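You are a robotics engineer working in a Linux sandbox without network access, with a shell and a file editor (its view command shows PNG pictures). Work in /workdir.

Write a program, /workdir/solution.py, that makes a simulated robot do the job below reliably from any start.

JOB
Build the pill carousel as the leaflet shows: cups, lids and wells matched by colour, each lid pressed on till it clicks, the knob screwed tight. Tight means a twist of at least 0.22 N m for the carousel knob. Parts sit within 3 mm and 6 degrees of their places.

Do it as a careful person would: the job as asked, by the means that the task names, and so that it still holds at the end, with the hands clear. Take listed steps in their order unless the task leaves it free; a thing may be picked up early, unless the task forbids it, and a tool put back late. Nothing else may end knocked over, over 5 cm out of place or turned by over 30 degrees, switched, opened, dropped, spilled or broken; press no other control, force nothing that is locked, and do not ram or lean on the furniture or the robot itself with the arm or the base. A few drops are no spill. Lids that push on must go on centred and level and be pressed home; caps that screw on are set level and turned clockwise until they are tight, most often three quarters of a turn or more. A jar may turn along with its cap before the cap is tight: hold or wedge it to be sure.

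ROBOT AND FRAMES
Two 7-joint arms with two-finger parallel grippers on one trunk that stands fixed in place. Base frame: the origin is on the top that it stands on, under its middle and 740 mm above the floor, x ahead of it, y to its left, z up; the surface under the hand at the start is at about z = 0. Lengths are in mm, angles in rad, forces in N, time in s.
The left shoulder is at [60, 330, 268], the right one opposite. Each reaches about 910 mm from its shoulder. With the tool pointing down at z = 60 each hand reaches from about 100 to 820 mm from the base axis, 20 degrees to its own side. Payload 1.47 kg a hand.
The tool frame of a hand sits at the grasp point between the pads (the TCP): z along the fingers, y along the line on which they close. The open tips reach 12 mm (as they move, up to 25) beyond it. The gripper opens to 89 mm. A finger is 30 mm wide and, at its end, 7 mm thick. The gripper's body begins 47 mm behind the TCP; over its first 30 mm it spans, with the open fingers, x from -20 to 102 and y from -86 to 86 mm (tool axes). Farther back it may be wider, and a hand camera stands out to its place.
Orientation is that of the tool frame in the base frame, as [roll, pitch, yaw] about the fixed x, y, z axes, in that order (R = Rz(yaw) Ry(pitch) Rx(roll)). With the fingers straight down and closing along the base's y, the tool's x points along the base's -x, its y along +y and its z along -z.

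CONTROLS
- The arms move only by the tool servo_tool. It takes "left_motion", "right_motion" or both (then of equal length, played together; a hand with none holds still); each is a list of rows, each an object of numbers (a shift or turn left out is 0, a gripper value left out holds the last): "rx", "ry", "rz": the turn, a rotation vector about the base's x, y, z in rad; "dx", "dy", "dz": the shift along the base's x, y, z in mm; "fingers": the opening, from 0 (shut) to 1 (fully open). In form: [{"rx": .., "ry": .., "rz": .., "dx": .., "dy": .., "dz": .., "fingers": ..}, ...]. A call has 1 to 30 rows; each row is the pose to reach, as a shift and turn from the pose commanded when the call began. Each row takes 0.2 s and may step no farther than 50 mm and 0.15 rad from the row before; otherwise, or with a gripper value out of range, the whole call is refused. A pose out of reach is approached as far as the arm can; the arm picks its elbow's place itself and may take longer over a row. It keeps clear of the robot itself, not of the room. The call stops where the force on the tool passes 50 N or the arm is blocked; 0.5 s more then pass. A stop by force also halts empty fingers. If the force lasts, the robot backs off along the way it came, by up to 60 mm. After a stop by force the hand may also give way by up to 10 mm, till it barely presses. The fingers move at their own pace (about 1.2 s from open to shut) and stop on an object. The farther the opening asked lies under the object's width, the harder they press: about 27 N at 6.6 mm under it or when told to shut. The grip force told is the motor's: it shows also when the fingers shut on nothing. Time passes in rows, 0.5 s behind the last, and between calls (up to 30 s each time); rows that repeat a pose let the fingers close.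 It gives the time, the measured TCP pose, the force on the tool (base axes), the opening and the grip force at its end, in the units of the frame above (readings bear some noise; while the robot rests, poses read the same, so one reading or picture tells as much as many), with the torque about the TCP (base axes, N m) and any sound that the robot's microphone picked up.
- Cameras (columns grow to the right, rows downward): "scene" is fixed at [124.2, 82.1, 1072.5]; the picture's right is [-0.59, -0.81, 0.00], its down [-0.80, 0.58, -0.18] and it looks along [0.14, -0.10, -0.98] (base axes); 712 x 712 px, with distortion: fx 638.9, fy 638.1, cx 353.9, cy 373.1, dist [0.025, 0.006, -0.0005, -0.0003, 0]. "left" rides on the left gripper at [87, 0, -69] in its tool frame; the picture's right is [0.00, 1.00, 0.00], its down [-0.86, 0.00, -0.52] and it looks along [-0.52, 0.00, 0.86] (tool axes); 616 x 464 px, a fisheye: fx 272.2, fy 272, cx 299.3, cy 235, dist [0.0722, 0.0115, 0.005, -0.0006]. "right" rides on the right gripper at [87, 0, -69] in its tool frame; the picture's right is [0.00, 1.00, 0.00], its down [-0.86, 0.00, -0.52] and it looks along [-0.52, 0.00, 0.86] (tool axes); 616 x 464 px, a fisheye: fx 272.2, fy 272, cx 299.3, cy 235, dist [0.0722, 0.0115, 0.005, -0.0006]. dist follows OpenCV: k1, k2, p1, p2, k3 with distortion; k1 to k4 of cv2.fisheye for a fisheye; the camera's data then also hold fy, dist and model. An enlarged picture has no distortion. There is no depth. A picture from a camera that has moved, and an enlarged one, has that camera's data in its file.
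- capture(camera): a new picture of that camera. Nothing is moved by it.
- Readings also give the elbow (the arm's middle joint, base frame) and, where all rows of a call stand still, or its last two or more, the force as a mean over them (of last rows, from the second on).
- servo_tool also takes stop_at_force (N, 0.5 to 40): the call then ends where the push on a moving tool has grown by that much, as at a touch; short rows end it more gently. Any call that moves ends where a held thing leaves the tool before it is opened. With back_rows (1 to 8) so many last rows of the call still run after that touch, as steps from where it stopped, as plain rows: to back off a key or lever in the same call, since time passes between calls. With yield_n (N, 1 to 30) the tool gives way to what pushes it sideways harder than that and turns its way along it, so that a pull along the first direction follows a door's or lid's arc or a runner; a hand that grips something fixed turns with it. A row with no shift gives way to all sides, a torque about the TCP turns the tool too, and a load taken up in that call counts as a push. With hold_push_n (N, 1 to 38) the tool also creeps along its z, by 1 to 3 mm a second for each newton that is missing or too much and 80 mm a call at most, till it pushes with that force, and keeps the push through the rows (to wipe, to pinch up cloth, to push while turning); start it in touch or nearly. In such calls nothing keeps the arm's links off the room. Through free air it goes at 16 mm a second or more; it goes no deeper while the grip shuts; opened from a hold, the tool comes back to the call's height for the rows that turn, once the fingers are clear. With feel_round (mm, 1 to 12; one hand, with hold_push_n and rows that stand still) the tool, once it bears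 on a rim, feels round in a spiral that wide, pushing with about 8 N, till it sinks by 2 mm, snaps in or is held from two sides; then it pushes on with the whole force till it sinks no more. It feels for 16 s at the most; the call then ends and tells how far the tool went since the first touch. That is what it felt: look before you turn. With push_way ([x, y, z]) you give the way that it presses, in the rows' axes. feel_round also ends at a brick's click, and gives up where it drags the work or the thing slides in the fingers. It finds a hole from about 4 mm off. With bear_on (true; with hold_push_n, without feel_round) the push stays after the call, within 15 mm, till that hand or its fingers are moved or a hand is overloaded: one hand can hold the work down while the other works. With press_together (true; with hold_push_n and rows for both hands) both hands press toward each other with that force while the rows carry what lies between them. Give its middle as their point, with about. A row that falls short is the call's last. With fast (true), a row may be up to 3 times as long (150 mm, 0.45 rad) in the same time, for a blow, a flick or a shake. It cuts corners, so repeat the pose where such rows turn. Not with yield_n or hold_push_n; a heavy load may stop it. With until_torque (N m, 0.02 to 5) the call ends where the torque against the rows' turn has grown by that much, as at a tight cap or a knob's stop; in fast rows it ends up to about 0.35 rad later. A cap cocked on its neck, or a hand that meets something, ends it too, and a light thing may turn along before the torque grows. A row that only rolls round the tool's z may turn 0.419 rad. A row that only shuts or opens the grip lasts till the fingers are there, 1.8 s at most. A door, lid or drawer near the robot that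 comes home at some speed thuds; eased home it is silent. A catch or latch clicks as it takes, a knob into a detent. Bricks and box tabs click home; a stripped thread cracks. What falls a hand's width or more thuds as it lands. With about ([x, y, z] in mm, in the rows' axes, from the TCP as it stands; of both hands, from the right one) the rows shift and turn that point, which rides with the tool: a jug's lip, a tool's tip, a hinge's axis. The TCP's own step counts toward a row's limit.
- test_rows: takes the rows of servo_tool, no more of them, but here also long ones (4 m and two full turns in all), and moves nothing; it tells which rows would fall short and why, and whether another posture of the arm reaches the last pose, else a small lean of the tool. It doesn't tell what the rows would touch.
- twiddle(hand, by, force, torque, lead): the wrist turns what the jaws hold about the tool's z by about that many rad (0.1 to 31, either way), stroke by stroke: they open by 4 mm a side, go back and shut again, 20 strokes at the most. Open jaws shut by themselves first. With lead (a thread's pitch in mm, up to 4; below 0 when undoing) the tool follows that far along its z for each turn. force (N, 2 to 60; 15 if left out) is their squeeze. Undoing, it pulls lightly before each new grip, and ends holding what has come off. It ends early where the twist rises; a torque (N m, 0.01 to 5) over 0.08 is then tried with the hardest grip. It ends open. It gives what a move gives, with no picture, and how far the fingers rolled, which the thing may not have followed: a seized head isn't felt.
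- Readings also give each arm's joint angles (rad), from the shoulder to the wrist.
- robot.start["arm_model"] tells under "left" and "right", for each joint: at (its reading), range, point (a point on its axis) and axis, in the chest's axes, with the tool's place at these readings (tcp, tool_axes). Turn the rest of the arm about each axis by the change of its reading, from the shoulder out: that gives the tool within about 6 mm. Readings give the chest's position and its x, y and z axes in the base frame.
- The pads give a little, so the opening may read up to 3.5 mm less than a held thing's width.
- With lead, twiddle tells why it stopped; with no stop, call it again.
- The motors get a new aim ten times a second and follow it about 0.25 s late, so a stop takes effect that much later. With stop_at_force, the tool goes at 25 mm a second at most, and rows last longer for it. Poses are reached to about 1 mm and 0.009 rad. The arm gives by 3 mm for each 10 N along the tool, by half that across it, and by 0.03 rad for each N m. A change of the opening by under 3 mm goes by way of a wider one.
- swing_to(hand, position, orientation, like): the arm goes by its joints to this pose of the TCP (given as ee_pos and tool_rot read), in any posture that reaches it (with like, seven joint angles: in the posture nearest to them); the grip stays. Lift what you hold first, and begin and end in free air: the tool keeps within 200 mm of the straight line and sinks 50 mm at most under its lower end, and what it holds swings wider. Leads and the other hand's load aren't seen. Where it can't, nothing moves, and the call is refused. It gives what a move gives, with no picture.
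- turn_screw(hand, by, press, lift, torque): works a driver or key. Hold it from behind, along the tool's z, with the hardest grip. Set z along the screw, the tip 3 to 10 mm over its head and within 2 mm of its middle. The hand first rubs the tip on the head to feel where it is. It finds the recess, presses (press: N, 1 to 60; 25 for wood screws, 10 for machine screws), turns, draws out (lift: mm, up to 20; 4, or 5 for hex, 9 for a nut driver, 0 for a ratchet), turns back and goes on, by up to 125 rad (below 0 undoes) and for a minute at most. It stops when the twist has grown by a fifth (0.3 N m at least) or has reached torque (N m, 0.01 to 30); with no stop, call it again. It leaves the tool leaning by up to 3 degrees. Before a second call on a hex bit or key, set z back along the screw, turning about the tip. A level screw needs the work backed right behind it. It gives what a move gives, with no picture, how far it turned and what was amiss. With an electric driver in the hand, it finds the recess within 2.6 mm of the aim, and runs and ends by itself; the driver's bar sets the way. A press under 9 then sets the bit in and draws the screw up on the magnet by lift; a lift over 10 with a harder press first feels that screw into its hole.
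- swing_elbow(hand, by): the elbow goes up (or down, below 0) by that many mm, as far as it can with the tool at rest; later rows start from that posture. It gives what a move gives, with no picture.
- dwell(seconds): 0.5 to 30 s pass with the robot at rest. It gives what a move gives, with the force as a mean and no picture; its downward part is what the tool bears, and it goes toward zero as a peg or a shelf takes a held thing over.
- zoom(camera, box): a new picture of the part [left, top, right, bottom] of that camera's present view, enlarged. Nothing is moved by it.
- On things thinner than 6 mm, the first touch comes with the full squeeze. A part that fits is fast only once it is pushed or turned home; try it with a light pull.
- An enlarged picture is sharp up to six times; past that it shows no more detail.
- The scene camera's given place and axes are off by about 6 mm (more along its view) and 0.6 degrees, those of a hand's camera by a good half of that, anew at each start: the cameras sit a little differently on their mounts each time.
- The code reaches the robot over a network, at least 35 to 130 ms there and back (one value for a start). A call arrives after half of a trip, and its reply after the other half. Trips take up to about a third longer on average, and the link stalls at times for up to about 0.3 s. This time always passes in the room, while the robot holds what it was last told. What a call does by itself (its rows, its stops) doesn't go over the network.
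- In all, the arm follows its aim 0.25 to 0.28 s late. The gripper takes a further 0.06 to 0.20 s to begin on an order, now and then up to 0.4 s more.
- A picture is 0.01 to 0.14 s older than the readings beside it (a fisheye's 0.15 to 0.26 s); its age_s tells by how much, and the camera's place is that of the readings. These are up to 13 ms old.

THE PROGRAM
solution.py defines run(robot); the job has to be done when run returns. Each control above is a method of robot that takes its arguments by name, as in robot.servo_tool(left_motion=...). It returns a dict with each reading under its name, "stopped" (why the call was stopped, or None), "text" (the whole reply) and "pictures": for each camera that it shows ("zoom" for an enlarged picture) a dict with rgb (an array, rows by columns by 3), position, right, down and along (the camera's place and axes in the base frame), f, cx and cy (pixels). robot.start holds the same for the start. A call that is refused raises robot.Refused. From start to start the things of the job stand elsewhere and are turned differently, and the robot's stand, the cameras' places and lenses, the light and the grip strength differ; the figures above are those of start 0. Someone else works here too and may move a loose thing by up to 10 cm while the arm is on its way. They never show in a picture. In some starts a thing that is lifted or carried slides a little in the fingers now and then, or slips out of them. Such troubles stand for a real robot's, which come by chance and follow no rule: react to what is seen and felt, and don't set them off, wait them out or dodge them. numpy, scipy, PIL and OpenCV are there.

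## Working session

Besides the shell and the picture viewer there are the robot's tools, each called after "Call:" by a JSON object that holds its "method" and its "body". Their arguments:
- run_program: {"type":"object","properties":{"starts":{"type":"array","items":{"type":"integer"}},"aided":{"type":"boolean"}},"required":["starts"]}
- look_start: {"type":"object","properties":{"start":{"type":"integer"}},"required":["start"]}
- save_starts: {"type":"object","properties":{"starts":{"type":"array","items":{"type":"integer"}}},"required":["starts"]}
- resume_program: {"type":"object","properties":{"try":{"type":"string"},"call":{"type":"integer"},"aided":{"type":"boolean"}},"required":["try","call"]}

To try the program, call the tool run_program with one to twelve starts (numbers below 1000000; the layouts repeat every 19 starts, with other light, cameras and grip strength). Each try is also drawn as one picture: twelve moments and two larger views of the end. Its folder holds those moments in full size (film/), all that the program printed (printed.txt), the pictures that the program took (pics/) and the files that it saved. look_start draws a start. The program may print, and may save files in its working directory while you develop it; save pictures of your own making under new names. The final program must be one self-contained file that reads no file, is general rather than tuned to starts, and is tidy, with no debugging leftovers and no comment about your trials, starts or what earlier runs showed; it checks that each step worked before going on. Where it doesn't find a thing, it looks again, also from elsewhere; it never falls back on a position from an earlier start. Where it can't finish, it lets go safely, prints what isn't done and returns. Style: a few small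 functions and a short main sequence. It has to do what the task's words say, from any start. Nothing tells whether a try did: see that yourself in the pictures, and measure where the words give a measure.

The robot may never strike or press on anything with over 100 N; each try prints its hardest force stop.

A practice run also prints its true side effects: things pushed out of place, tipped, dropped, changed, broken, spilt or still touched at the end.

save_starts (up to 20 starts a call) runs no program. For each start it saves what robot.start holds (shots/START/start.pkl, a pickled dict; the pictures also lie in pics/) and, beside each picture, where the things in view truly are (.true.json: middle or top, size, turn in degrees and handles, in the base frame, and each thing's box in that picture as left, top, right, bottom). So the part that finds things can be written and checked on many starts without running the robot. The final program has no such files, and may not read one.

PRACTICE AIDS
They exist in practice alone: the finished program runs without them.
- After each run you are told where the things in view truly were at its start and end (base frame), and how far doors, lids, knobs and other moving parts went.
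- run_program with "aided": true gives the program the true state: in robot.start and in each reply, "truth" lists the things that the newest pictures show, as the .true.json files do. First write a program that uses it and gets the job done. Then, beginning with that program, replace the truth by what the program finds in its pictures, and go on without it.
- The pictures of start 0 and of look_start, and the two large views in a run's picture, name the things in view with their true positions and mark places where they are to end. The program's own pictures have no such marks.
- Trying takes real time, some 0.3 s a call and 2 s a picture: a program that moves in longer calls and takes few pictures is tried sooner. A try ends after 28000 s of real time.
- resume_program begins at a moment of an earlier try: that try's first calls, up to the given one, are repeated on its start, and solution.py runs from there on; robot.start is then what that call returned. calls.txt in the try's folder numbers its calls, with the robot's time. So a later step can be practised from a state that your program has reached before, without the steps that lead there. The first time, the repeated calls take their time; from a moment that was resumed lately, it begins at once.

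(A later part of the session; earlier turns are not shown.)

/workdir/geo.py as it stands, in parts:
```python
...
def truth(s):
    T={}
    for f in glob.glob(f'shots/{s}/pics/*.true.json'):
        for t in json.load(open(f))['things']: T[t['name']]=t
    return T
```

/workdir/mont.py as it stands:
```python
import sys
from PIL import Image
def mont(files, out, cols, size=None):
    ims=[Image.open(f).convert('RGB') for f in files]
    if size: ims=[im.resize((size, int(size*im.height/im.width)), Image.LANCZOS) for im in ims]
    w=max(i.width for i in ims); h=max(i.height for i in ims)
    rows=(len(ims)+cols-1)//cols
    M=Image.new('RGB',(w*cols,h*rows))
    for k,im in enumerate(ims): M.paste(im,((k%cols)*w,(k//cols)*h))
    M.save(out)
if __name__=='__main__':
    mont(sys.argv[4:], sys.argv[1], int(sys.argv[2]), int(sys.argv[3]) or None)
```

Call:
{"method": "resume_program", "body": {"try": "009_start10", "call": 138}}

```text
start 10: the program ran to its end; ended at 388 s after 47 calls; force stops 0; side effects: pc cover is still touched; pc knob is still touched; picture: runs/010_start10/film.png
truly, at the start (base frame, mm): carousel base middle [259.0, -37.0, 50.0], turned -88.0 degrees; red pill cup middle [88.0, 197.0, 21.0], turned -87.0 degrees; orange pill cup middle [385.0, 248.0, 21.0], turned 138.0 degrees; yellow pill cup middle [434.0, 33.0, 21.0], turned -72.0 degrees; green pill cup middle [380.0, 335.0, 21.0], turned -54.0 degrees; blue pill cup middle [380.0, 137.0, 21.0], turned -107.0 degrees; purple pill cup middle [256.0, 151.0, 21.0], turned -9.0 degrees; pink pill cup middle [249.0, 247.0, 21.0], turned 78.0 degrees; grey pill cup middle [317.0, 184.0, 21.0], turned 106.0 degrees; spacer sleeve middle [194.0, 129.0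, 26.0], turned -116.0 degrees; carousel cover middle [560.0, 236.0, 13.0], turned -43.0 degrees; red cup lid middle [329.0, -190.0, 7.0], turned -75.0 degrees; orange cup lid middle [318.0, -353.0, 7.0], turned -106.0 degrees; yellow cup lid middle [386.0, -258.0, 7.0], turned 173.0 degrees; green cup lid middle [214.0, -219.0, 7.0], turned -92.0 degrees; blue cup lid middle [175.0, -362.0, 7.0], turned -73.0 degrees
truly, at the end (base frame, mm): carousel base middle [277.0, -40.0, 50.0], turned -93.0 degrees; red pill cup middle [88.0, 197.0, 21.0], turned -87.0 degrees; orange pill cup middle [385.0, 248.0, 21.0], turned 138.0 degrees; yellow pill cup middle [281.0, 28.0, 35.0], turned -77.0 degrees; green pill cup middle [380.0, 335.0, 21.0], turned -54.0 degrees; blue pill cup middle [380.0, 137.0, 21.0], turned -107.0 degrees; purple pill cup middle [256.0, 151.0, 21.0], turned -9.0 degrees; pink pill cup middle [249.0, 247.0, 21.0], turned 78.0 degrees; grey pill cup middle [317.0, 184.0, 21.0], turned 106.0 degrees; spacer sleeve middle [278.0, -40.0, 40.0], turned -121.0 degrees; carousel cover middle [278.0, -40.0, 78.0], turned 153.0 degrees; red cup lid middle [329.0, -190.0, 7.0], turned -75.0 degrees; orange cup lid middle [318.0, -353.0, 7.0], turned -106.0 degrees; yellow cup lid middle [281.0, 28.0, 53.0], turned 169.0 degrees; green cup lid middle [214.0, -219.0, 7.0], turned -92.0 degrees; blue cup lid middle [175.0, -362.0, 7.0], turned -73.0 degrees
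, 2.4, 2.6] T [-0.49, -0.19, -0.03] gap 34.0 28.3 []
roll 336.3 r [276.7 -41.  119.6] F [-0.7, 0.1, 5.7] T [-0.13, 0.08, 0.05] gap 34.0 27.6 []
[ 2.96 -1.1  -1.48  2.2   1.99 -1.32 -2.11] 341.1 [-3.114, -0.038, 0.971]
grip 342.4 r [276.2 -41.3 118.1] F [-2.0, 2.1, 0.9] T [0.0, 0.0, -0.03] gap 34.0 27.2 []
push 344.0 r [276.2 -41.3 118. ] F [-2.6, -0.2, 5.1] T [-0.05, 0.04, -0.02] gap 34.0 27.8 []
roll 345.7 r [276.1 -40.6 117.6] F [-1.8, 5.0, 3.3] T [-0.41, 0.25, -0.02] gap 34.0 28.1 []
roll 347.3 r [276.9 -40.4 116.7] F [-2.5, 1.1, 5.7] T [0.0, -0.22, 0.04] gap 33.6 28.1 []
roll 348.9 r [277.2 -40.4 115.9] F [-0.9, 3.4, 3.8] T [-0.46, -0.21, 0.03] gap 34.2 28.3 []
roll 350.4 r [277.3 -40.8 115.3] F [-1.2, 1.6, 4.1] T [-0.19, 0.15, 0.04] gap 34.2 27.7 []
[ 2.98 -1.12 -1.49  2.21  1.96 -1.34 -2.13] 355.2 [-3.137, -0.037, 1.021]
grip 356.6 r [276.5 -41.3 113.1] F [-3.5, 1.7, 0.4] T [0.03, 0.0, 0.03] gap 33.4 27.4 []
push 358.1 r [276.5 -41.2 113.1] F [-4.1, -0.3, 4.8] T [0.02, 0.01, 0.06] gap 33.4 28.3 []
roll 359.7 r [276.1 -40.2 112.6] F [-3.3, 3.4, 4.4] T [-0.23, 0.18, -0.01] gap 33.9 27.9 []
roll 361.3 r [276.9 -39.5 112. ] F [-2.0, 4.7, 6.3] T [-0.07, 0.13, 0.01] gap 33.9 27.5 []
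roll 362.9 r [277.6 -40.1 111.4] F [-1.2, 3.7, 4.5] T [-0.24, -0.25, 0.03] gap 33.3 28.0 []
roll 364.4 r [277.6 -41.  111. ] F [-1.8, 2.0, 7.0] T [-0.35, 0.31, 0.02] gap 34.2 27.6 []
[ 3.   -1.12 -1.51  2.2   1.95 -1.35 -2.21] 369.2 [3.131, -0.019, 1.104]
grip 370.4 r [276.6 -41.3 108.5] F [-2.2, 1.6, 0.2] T [0.03, 0.07, 0.0] gap 33.4 27.8 []
push 372.0 r [276.6 -41.3 108.5] F [-4.0, -0.7, 5.2] T [0.01, 0.03, 0.0] gap 33.4 27.8 []
roll 373.5 r [275.8 -40.2 108.1] F [-3.1, 4.6, 4.1] T [-0.36, -0.05, 0.03] gap 33.4 28.3 []
roll 375.3 r [276.6 -39.2 107.8] F [-1.3, 3.4, 8.0] T [0.06, 0.37, 0.04] gap 33.4 27.9 []
roll 376.9 r [277.6 -39.8 107.4] F [0.4, 3.4, 3.8] T [-0.09, 0.07, 0.07] gap 33.4 28.2 []
roll 378.5 r [277.7 -40.5 106.8] F [0.6, 1.6, 5.1] T [-0.38, 0.17, 0.04] gap 33.4 28.2 []
[ 3.02 -1.09 -1.54  2.2   1.95 -1.34 -2.32] 383.7 [3.108, -0.009, 1.224]
grip 385.0 r [276.7 -41.2 104.4] F [-3.6, 1.4, 0.6] T [0.03, 0.08, -0.02] gap 33.7 27.9 []
push 386.6 r [276.7 -41.2 104.4] F [-3.5, 0.1, 5.5] T [0.04, 0.14, 0.02] gap 33.7 28.0 []
roll 388.0 r [276.3 -40.9 104. ] F [-1.1, -0.6, 0.5] T [0.26, -0.03, 0.0] gap 33.3 27.6 ['stopped in row 5 (right hand): the torque grew by the amount asked; the commanded pose is now the measured one']
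[ 3.02 -0.99 -1.59  2.18  2.04 -1.24 -1.73]
```

```bash
cd /workdir; d=$(ls -d runs/* | tail -1); cat $d/printed.txt | cut -c1-150 | head -24; tail -1 $d/calls.txt
```

```text
[ 3.   -1.07 -1.5   2.15  2.04 -1.35 -2.3 ] 313.1 [-3.136, 0.002, 1.128]
grip 314.3 r [276.4 -41.6 126.1] F [-3.1, 1.3, 0.8] T [0.02, 0.03, 0.05] gap 33.1 27.6 []
push 315.9 r [276.4 -41.5 126.1] F [-3.3, -0.1, 5.2] T [-0.05, 0.09, 0.03] gap 33.1 27.2 []
roll 317.6 r [274.9 -39.2 126. ] F [-4.1, 3.9, 4.0] T [0.06, 0.09, 0.05] gap 33.1 27.8 []
roll 319.1 r [276.7 -37.7 125.6] F [-1.7, 7.5, 4.8] T [0.16, -0.31, 0.02] gap 33.1 28.4 []
roll 320.7 r [278.9 -39.4 124.8] F [4.2, 5.6, 3.8] T [-0.27, -0.36, -0.03] gap 33.6 27.7 []
roll 322.3 r [277.9 -42.1 124.6] F [2.1, -1.5, 4.9] T [0.03, -0.08, 0.04] gap 33.0 28.2 []
[ 2.96 -1.1  -1.47  2.19  2.   -1.33 -2.12] 327.1 [-3.105, -0.03, 0.965]
grip 328.4 r [276.  -41.6 122.3] F [-5.0, 2.9, -0.3] T [-0.04, -0.01, 0.0] gap 34.0 28.5 []
push 330.0 r [276.  -41.6 122.3] F [-3.7, 0.7, 4.2] T [-0.05, -0.01, -0.05] gap 34.0 28.1 []
roll 331.6 r [275.7 -40.5 121.9] F [-3.4, 2.8, 3.7] T [-0.13, 0.03, -0.02] gap 34.0 28.5 []
roll 333.1 r [276.5 -40.1 121. ] F [-2.2, 2.3, 4.3] T [0.04, -0.16, 0.02] gap 33.8 28.0 []
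roll 334.7 r [276.9 -40.6 120.1] F [-1.4, 2.4, 2.6] T [-0.49, -0.19, -0.03] gap 34.0 28.3 []
roll 336.3 r [276.7 -41.  119.6] F [-0.7, 0.1, 5.7] T [-0.13, 0.08, 0.05] gap 34.0 27.6 []
[ 2.96 -1.1  -1.48  2.2   1.99 -1.32 -2.11] 341.1 [-3.114, -0.038, 0.971]
grip 342.4 r [276.2 -41.3 118.1] F [-2.0, 2.1, 0.9] T [0.0, 0.0, -0.03] gap 34.0 27.2 []
push 344.0 r [276.2 -41.3 118. ] F [-2.6, -0.2, 5.1] T [-0.05, 0.04, -0.02] gap 34.0 27.8 []
roll 345.7 r [276.1 -40.6 117.6] F [-1.8, 5.0, 3.3] T [-0.41, 0.25, -0.02] gap 34.0 28.1 []
roll 347.3 r [276.9 -40.4 116.7] F [-2.5, 1.1, 5.7] T [0.0, -0.22, 0.04] gap 33.6 28.1 []
roll 348.9 r [277.2 -40.4 115.9] F [-0.9, 3.4, 3.8] T [-0.46, -0.21, 0.03] gap 34.2 28.3 []
roll 350.4 r [277.3 -40.8 115.3] F [-1.2, 1.6, 4.1] T [-0.19, 0.15, 0.04] gap 34.2 27.7 []
[ 2.98 -1.12 -1.49  2.21  1.96 -1.34 -2.13] 355.2 [-3.137, -0.037, 1.021]
grip 356.6 r [276.5 -41.3 113.1] F [-3.5, 1.7, 0.4] T [0.03, 0.0, 0.03] gap 33.4 27.4 []
push 358.1 r [276.5 -41.2 113.1] F [-4.1, -0.3, 4.8] T [0.02, 0.01, 0.06] gap 33.4 28.3 []
185 388.1 s zoom
```

```bash
cd /workdir; python3 mont.py v/m.png 2 500 $(ls runs/009_start10/pics/*zoom.png | tail -1) $(ls runs/010_start10/pics/*zoom.png | tail -1)
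```

```text
(no output)
```

View /workdir/v/m.png

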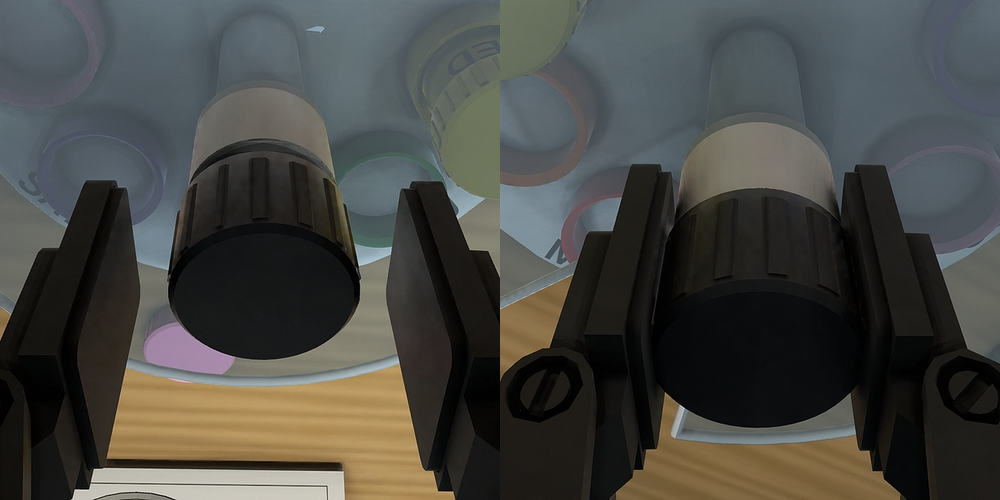

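```bash
cd /workdir && ls && cat kin.py && cat lib.py && cat geo.py && cat proj.py
```

```text
exp.py
fit0.py
geo.py
kin.py
lib.py
mont.py
pics
proj.py
runs
shots
solution.py
start0
v
import numpy as np
from scipy.spatial.transform import Rotation as Rot
UPPER=np.array([52.5,0,293.]); FORE=np.array([-77.5,0,342.5]); WRIST=np.array([-76.,0,246.8])
LIM=np.array([[-3.054,3.054],[-2.024,2.059],[-3.054,3.054],[-0.052,3.159],[-3.054,3.054],[-1.658,3.106],[-3.054,3.054]])
SH={'right':np.array([60.,-330,268]),'left':np.array([60.,330,268])}
SG={'right':1,'left':-1}
FLIP=np.diag([-1.,-1,1])
def Rz(a):
    c,s=np.cos(a),np.sin(a); return np.array([[c,-s,0],[s,c,0],[0,0,1]])
def Ry(a):
    c,s=np.cos(a),np.sin(a); return np.array([[c,0,s],[0,1,0],[-s,0,c]])
def frames(h,q):
    g=SG[h]; S=SH[h]
    R1=Rz(g*q[0]); R2=R1@Ry(q[1]); R3=R2@Rz(g*q[2]); E=S+R3@UPPER
    R4=R3@Ry(q[3]); W=E+R4@FORE; R5=R4@Rz(g*q[4]); R6=R5@Ry(q[5]); T=W+R6@WRIST; R7=R6@Rz(g*q[6])@FLIP
    return [(R1,S),(R2,S),(R3,E),(R4,E),(R5,W),(R6,W),(R7,T)]
def ik(h,p,R,q7):
    g=SG[h]; R6=R@FLIP@Rz(-g*q7); d=p-R6@WRIST-SH[h]
    a,b=np.linalg.norm(UPPER),np.linalg.norm(FORE)
    c=(d@d-a*a-b*b)/(2*a*b)
    if abs(c)>1: return []
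    q4=np.arccos(c)+np.arctan2(UPPER[0],UPPER[2])-np.arctan2(FORE[0],FORE[2])
    v=Ry(-q4)@UPPER+FORE; w=R6.T@d
    if abs(w[1])>abs(v[0]): return []
    out=[]; s=np.arcsin(-w[1]/v[0])
    for q5 in (s,np.pi-s):
        q6=np.arctan2(v[0]*np.cos(q5),v[2])-np.arctan2(w[0],w[2])
        M=R6@Ry(-q6)@Rz(-q5)@Ry(-q4)
        for k in (1,-1):
            q=np.array([g*np.arctan2(k*M[1,2],k*M[0,2]),k*np.arccos(np.clip(M[2,2],-1,1)),g*np.arctan2(k*M[2,1],-k*M[2,0]),q4,g*q5,q6,q7])
            q=(q+np.pi)%(2*np.pi)-np.pi; q[3]=q4
            if (q>LIM[:,0]).all() and (q<LIM[:,1]).all(): out.append(q)
    return out
import numpy as np, time, pickle
from scipy.spatial.transform import Rotation as Rot
np.set_printoptions(precision=2, suppress=True, linewidth=200)
def down(yaw, tilt=0.):
    return (Rot.from_euler('z',yaw)*Rot.from_euler('y',np.pi)*Rot.from_euler('y',tilt))
class B:
    def __init__(s,robot): s.robot=robot; s.r=robot.start
    def call(s,name,**k):
        r=getattr(s.robot,name)(**k)
        if 'time' in r: s.r=r
        return r
    def pos(s,h): return np.array(s.r[h+'_ee_pos'])
    def rot(s,h): return Rot.from_euler('xyz',s.r[h+'_tool_rot'])
    def show(s,h,tag=''):
        r=s.r
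        extra=[l for l in r['text'].split('\n') if not l.startswith(('left_','right_','time','chest','left joints','right joints','hardest','stops so'))]
        if tag is not None: print(tag,r['time'],h[0],s.pos(h),'F',r[h+'_wrist_force'],'T',r[h+'_wrist_torque'],'gap',r[h+'_finger_gap'],r[h+'_grasp_force'],extra)
    def move(s,h,p=None,R=None,f=None,step=40,hold=0,tag=None,**k):
        d=np.zeros(3) if p is None else np.array(p,float)-s.pos(h)
        w=np.zeros(3) if R is None else (R*s.rot(h).inv()).as_rotvec()
        n=int(max(1,np.ceil(np.linalg.norm(d)/step),np.ceil(np.linalg.norm(w)/0.14)))
        rows=[]
        for i in list(range(1,n+1))+[n]*hold:
            row=dict(zip(('dx','dy','dz','rx','ry','rz'),(np.r_[d,w]*i/n).tolist()))
            if f is not None: row['fingers']=f/89.
            rows.append(row)
        r=s.call('servo_tool',**{h+'_motion':rows},**k); s.show(h,tag); return r

class Kin:
    def __init__(s, start, h):
        m=start['arm_model'][h]; o=np.array(start['chest position'])
        s.at=np.array(m['at']); s.lim=np.array(m['range']); s.pt=np.array(m['point'])+o; s.ax=np.array(m['axis'])
        s.ax/=np.linalg.norm(s.ax,axis=1)[:,None]
        s.tcp=np.array(m['tcp'])+o; s.R=Rot.from_matrix(np.array(m['tool_axes']).T).as_matrix(); s.sg=1 if h=='right' else -1
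    def fk(s,q):
        Rs=Rot.from_rotvec(s.ax*(q-s.at)[:,None]).as_matrix()
        R=np.eye(3); t=np.zeros(3); P=[];A=[]
        for Ri,p,a in zip(Rs,s.pt,s.ax):
            P.append(R@p+t); A.append(R@a)
            t=t+R@(p-Ri@p); R=R@Ri
        return np.array(P),np.array(A),R@s.tcp+t,R@s.R
    def ik(s,pos,yaw,sw=0.,R=None):
        d=np.array(pos)-s.pt[0]; az=np.arctan2(d[1],d[0])
        R=down(yaw).as_matrix() if R is None else R.as_matrix()
        q7=s.sg*((az+sw-yaw)%(2*np.pi)-np.pi)
        q=np.array([s.sg*az,-0.3,0,2.,0,1.3,q7])
        for it in range(60):
            P,A,p,Rq=s.fk(q)
            e=np.r_[(pos-p)/300,Rot.from_matrix(R@Rq.T).as_rotvec()]
            if np.abs(e).max()<1e-4: return q
            J=np.vstack([np.cross(A,p-P).T/300,A.T])[:,:6]
            dq=np.linalg.solve(J.T@J+1e-4*np.eye(6),J.T@e)
            q[:6]+=dq*min(1,0.4/np.abs(dq).max())
        return None
def swing(b,h,pos,yaw,sw=0.,R=None):
    k=Kin(b.robot.start if 'arm_model' in b.robot.start else b.start0,h); q=k.ik(np.array(pos,float),yaw,sw,R)
    try:
        t=time.time()
        r=b.call('swing_to',hand=h,position=[float(x) for x in pos],orientation=(down(yaw) if R is None else R).as_euler('xyz').tolist(),like=q.tolist())
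        pass
    except b.robot.Refused as e: print('refused',pos,yaw,q,e)
import numpy as np, cv2, pickle, json, glob
from PIL import Image
def project(cam, P):
    P=np.asarray(P,float); d=P-np.asarray(cam['position'])
    x=d@np.asarray(cam['right']); y=d@np.asarray(cam['down']); z=d@np.asarray(cam['along'])
    m=cam.get('model'); k=cam.get('dist')
    if m=='fisheye':
        r=np.hypot(x,y)+1e-9; t=np.arctan2(r,z); t2=t*t
        s=t*(1+t2*(k[0]+t2*(k[1]+t2*(k[2]+t2*k[3]))))/r
        u,v=x*s,y*s
    else:
        z=np.maximum(z,1e-3); u,v=x/z,y/z
        if k is not None:
            r2=np.minimum(u*u+v*v,4); g=1+r2*(k[0]+r2*(k[1]+r2*k[4]))
            u,v=u*g+2*k[2]*u*v+k[3]*(r2+2*u*u), v*g+k[2]*(r2+2*v*v)+2*k[3]*u*v
    return np.stack([cam['cx']+cam['f']*u, cam['cy']+cam.get('fy',cam['f'])*v],-1)
def top(cam,z,x0,x1,y0,y1,res):
    xs=np.arange(x1,x0,-res); ys=np.arange(y1,y0,-res)
    X,Y=np.meshgrid(xs,ys,indexing='ij')
    uv=project(cam,np.stack([X,Y,np.full_like(X,z)],-1)).astype(np.float32)
    return cv2.remap(np.ascontiguousarray(cam['rgb']),uv[...,0],uv[...,1],cv2.INTER_CUBIC)
def load(path):
    c=json.load(open(path[:-4]+'.json')); c['rgb']=np.array(Image.open(path).convert('RGB')); return c
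def start(s): return pickle.load(open(f'shots/{s}/start.pkl','rb'))
def truth(s):
    T={}
    for f in glob.glob(f'shots/{s}/pics/*.true.json'):
        for t in json.load(open(f))['things']: T[t['name']]=t
    return T
def project(cam, P):
    P=np.asarray(P,float); d=P-np.asarray(cam['position'])
    x=d@np.asarray(cam['right']); y=d@np.asarray(cam['down']); z=d@np.asarray(cam['along'])
    m=cam.get('model'); k=cam.get('dist')
    if m=='fisheye':
        r=np.hypot(x,y)+1e-9; t=np.arctan2(r,z); t2=t*t
        s=t*(1+t2*(k[0]+t2*(k[1]+t2*(k[2]+t2*k[3]))))/r
        u,v=x*s,y*s
    else:
        z=np.maximum(z,1e-3); u,v=x/z,y/z
        if k is not None:
            r2=np.minimum(u*u+v*v,4); g=1+r2*(k[0]+r2*(k[1]+r2*k[4]))
            u,v=u*g+2*k[2]*u*v+k[3]*(r2+2*u*u), v*g+k[2]*(r2+2*v*v)+2*k[3]*u*v
    return np.stack([cam['cx']+cam['f']*u, cam['cy']+cam.get('fy',cam['f'])*v],-1)
```

```bash
cd /workdir && cat exp.py && cat fit0.py && cat mont.py && ls runs shots shots/0 shots/0/pics
```

```text
def shot(b,h,P,rad):
    c=b.robot.capture(camera=h)['pictures'][h]
    u=project(c,np.array(P,float)); s=c['f']*rad/np.linalg.norm(np.array(P)-c['position'])
    return b.robot.zoom(camera=h,box=[max(0,int(u[0]-s)),max(0,int(u[1]-s)),min(616,int(u[0]+s)),min(464,int(u[1]+s))])['pictures']['zoom']
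def swing(b,h,pos,yaw,sw=0.):
    d=np.array(pos)-SH[h]; az=np.arctan2(d[1],d[0]); q7=SG[h]*((az+sw-yaw)%(2*np.pi)-np.pi); q7=np.clip(q7,-3,3)
    qs=ik(h,np.array(pos,float),down(yaw).as_matrix(),q7); q=min(qs,key=lambda q:abs(q[2])+abs(q[0]-SG[h]*az))
    try:
        r=b.call('swing_to',hand=h,position=[float(x) for x in pos],orientation=down(yaw).as_euler('xyz').tolist(),like=q.tolist())
        if sw: print('swing',q,np.array(r[h+'_joint angles']),r['time'],r['stopped'])
        return True
    except b.robot.Refused as e: print('refused',pos,yaw,q,e)
def at(b,h,xy,z,yaw,**k): return b.move(h,[xy[0],xy[1],z],down(yaw),**k)
def pick(b,h,xy,z,yaw,w,top=160,sw=0):
    swing(b,h,[xy[0],xy[1],top],yaw,sw); at(b,h,xy,z+30,yaw,f=w+14,hold=3); at(b,h,xy,z,yaw,hold=1,step=10)
    b.move(h,f=0,tag='grip'); at(b,h,xy,top,yaw)
def roll(b,h,a,step=0.4,**k):
    n=int(np.ceil(abs(a)/step)); z=b.rot(h).as_matrix()[:,2]
    return b.call('servo_tool',**{h+'_motion':[dict(zip(('rx','ry','rz'),(z*a*i/n).tolist())) for i in range(1,n+1)]},**k)
def run(robot):
    b=B(robot); h='right'
    c=np.array([277.4,-39.4]); K="right joints allow a turn about the tool's z of"
    at(b,h,c,125,b.rot(h).as_euler('xyz')[2]+np.pi,hold=1)
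    for s in range(6):
        a=-2.6-b.r['right_joint angles'][6]
        roll(b,h,a); print(np.array(b.r['right_joint angles']),b.r['time'],b.r['right_tool_rot'])
        b.move(h,f=0,tag='grip'); b.move(h,hold=4,hold_push_n=5,tag='push')
        for i in range(4):
            r=roll(b,h,1.25,step=0.25,hold_push_n=5,until_torque=0.15); b.show(h,'roll')
            if r['stopped']: break
        if r['stopped']: break
        b.move(h,f=50)
    print(np.array(b.r['right_joint angles']))
    shot(b,h,b.pos(h)-[0,0,25],45)
from geo import *
from scipy.spatial.transform import Rotation as Rot
from scipy.optimize import least_squares
from scipy.ndimage import map_coordinates
np.set_printoptions(precision=3, suppress=True, linewidth=200)
def corr(c,m):
    A=np.array([c['right'],c['down'],c['along']]).T
    B=A@Rot.from_rotvec(m[3:]*1e-3).as_matrix()
    return dict(c,position=c['position']+A@m[:3],right=B[:,0],down=B[:,1],along=B[:,2])
def circ(c,r,z,n=40):
    a=np.arange(n)*2*np.pi/n; N=np.c_[np.cos(a),np.sin(a),0*a]
    return np.r_[c[:2],z]+r*N,N
def stack(cams,cen,rs,z,n=120):
    pass
S=pickle.load(open('runs/004_start10/shots10.pkl','rb'))
Z=[s[4] for s in S if s[0]=='basez'][:5]
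if __name__=='__main__':
    ims=[]
    for z in (8,20,24):
        ims.append(np.hstack([top(c,z,259-115,259+115,-37-115,-37+115,0.5) for c in Z[:4]]))
    Image.fromarray(np.vstack(ims)).save('v/m.png')
    def model(p):
        x,y,yaw,R,ro,zw,rd,zd=p
        out=[circ(np.array([x+R*np.cos(yaw+k*np.pi/4),y+R*np.sin(yaw+k*np.pi/4)]),ro,zw) for k in range(8)]+[circ(np.array([x,y]),rd,zd,80)]
        return np.vstack([o[0] for o in out]),np.vstack([o[1] for o in out])
    p=np.array([259,-37,np.radians(2),66,20.5,22,106,10]); m=np.zeros(6)
    for w in (4,3,2,1.5,1,1,1):
        obs=[]
        P,N=model(p)
        for c in Z:
            cc=corr(c,m); t=np.linspace(-w,w,41)
            uv=project(cc,P[:,None]+t[None,:,None]*N[:,None])
            I=np.stack([map_coordinates(cv2.GaussianBlur(c['rgb'][...,k].astype(np.float32),(0,0),0.8),[uv[...,1],uv[...,0]],order=1) for k in range(3)],-1)
            G=np.linalg.norm(np.gradient(I,axis=1),axis=-1); k=G.argmax(1)
            n=project(cc,P+N*.1)-project(cc,P); T=project(cc,P+np.cross([0,0,1],N)*.1)-project(cc,P); nn=np.c_[T[:,1],-T[:,0]]; nn/=np.linalg.norm(nn,axis=1)[:,None]
            far=((P-cc['position'])*N).sum(1)>0
            ok=(k>0)&(k<40)&far
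            obs.append((c,ok,uv[np.arange(len(k)),k],nn))
        def res(v):
            P,_=model(v[:8]); return np.concatenate([((project(corr(c,v[8:]),P)-u)*nn).sum(1)[ok] for c,ok,u,nn in obs]+[v[8:11]/30,v[11:]/50,[(v[7]-10)*3]])
        r=least_squares(res,np.r_[p,m],loss='soft_l1',f_scale=0.3); p,m=r.x[:8],r.x[8:]
        print(w,p,m,np.median(np.abs(r.fun)),len(r.fun))
import sys
from PIL import Image
def mont(files, out, cols, size=None):
    ims=[Image.open(f).convert('RGB') for f in files]
    if size: ims=[im.resize((size, int(size*im.height/im.width)), Image.LANCZOS) for im in ims]
    w=max(i.width for i in ims); h=max(i.height for i in ims)
    rows=(len(ims)+cols-1)//cols
    M=Image.new('RGB',(w*cols,h*rows))
    for k,im in enumerate(ims): M.paste(im,((k%cols)*w,(k//cols)*h))
    M.save(out)
if __name__=='__main__':
    mont(sys.argv[4:], sys.argv[1], int(sys.argv[2]), int(sys.argv[3]) or None)
runs:
002_start11
003_start17
004_start10
005_start10
006_start10
007_start10
008_start10
009_start10
010_start10

shots:
0
1
10
11
12
13
14
15
16
17
18
2
3
4
5
6
7
8
9

shots/0:
pics
start.pkl

shots/0/pics:
000_left.json
000_left.png
000_left.true.json
000_right.json
000_right.png
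000_right.true.json
000_scene.json
000_scene.png
000_scene.true.json
```

```bash
cd /workdir && python mont.py v/a.png 3 0 shots/0/pics/000_scene.png shots/0/pics/000_left.png shots/0/pics/000_right.png shots/7/pics/000_scene.png shots/7/pics/000_left.png shots/7/pics/000_right.png && python - <<'E'
from geo import *
for s in range(19):
    T=truth(s)
    print(s,' '.join(f"{k.replace('pill ','').replace('carousel ','')[:14]}:{[round(x) for x in (t.get('middle') or t.get('top'))[:2]]}" for k,t in T.items()))
E
```

```text
Traceback (most recent call last):
  File "<stdin>", line 4, in <module>
  File "<stdin>", line 4, in <genexpr>
TypeError: 'NoneType' object is not subscriptable
```

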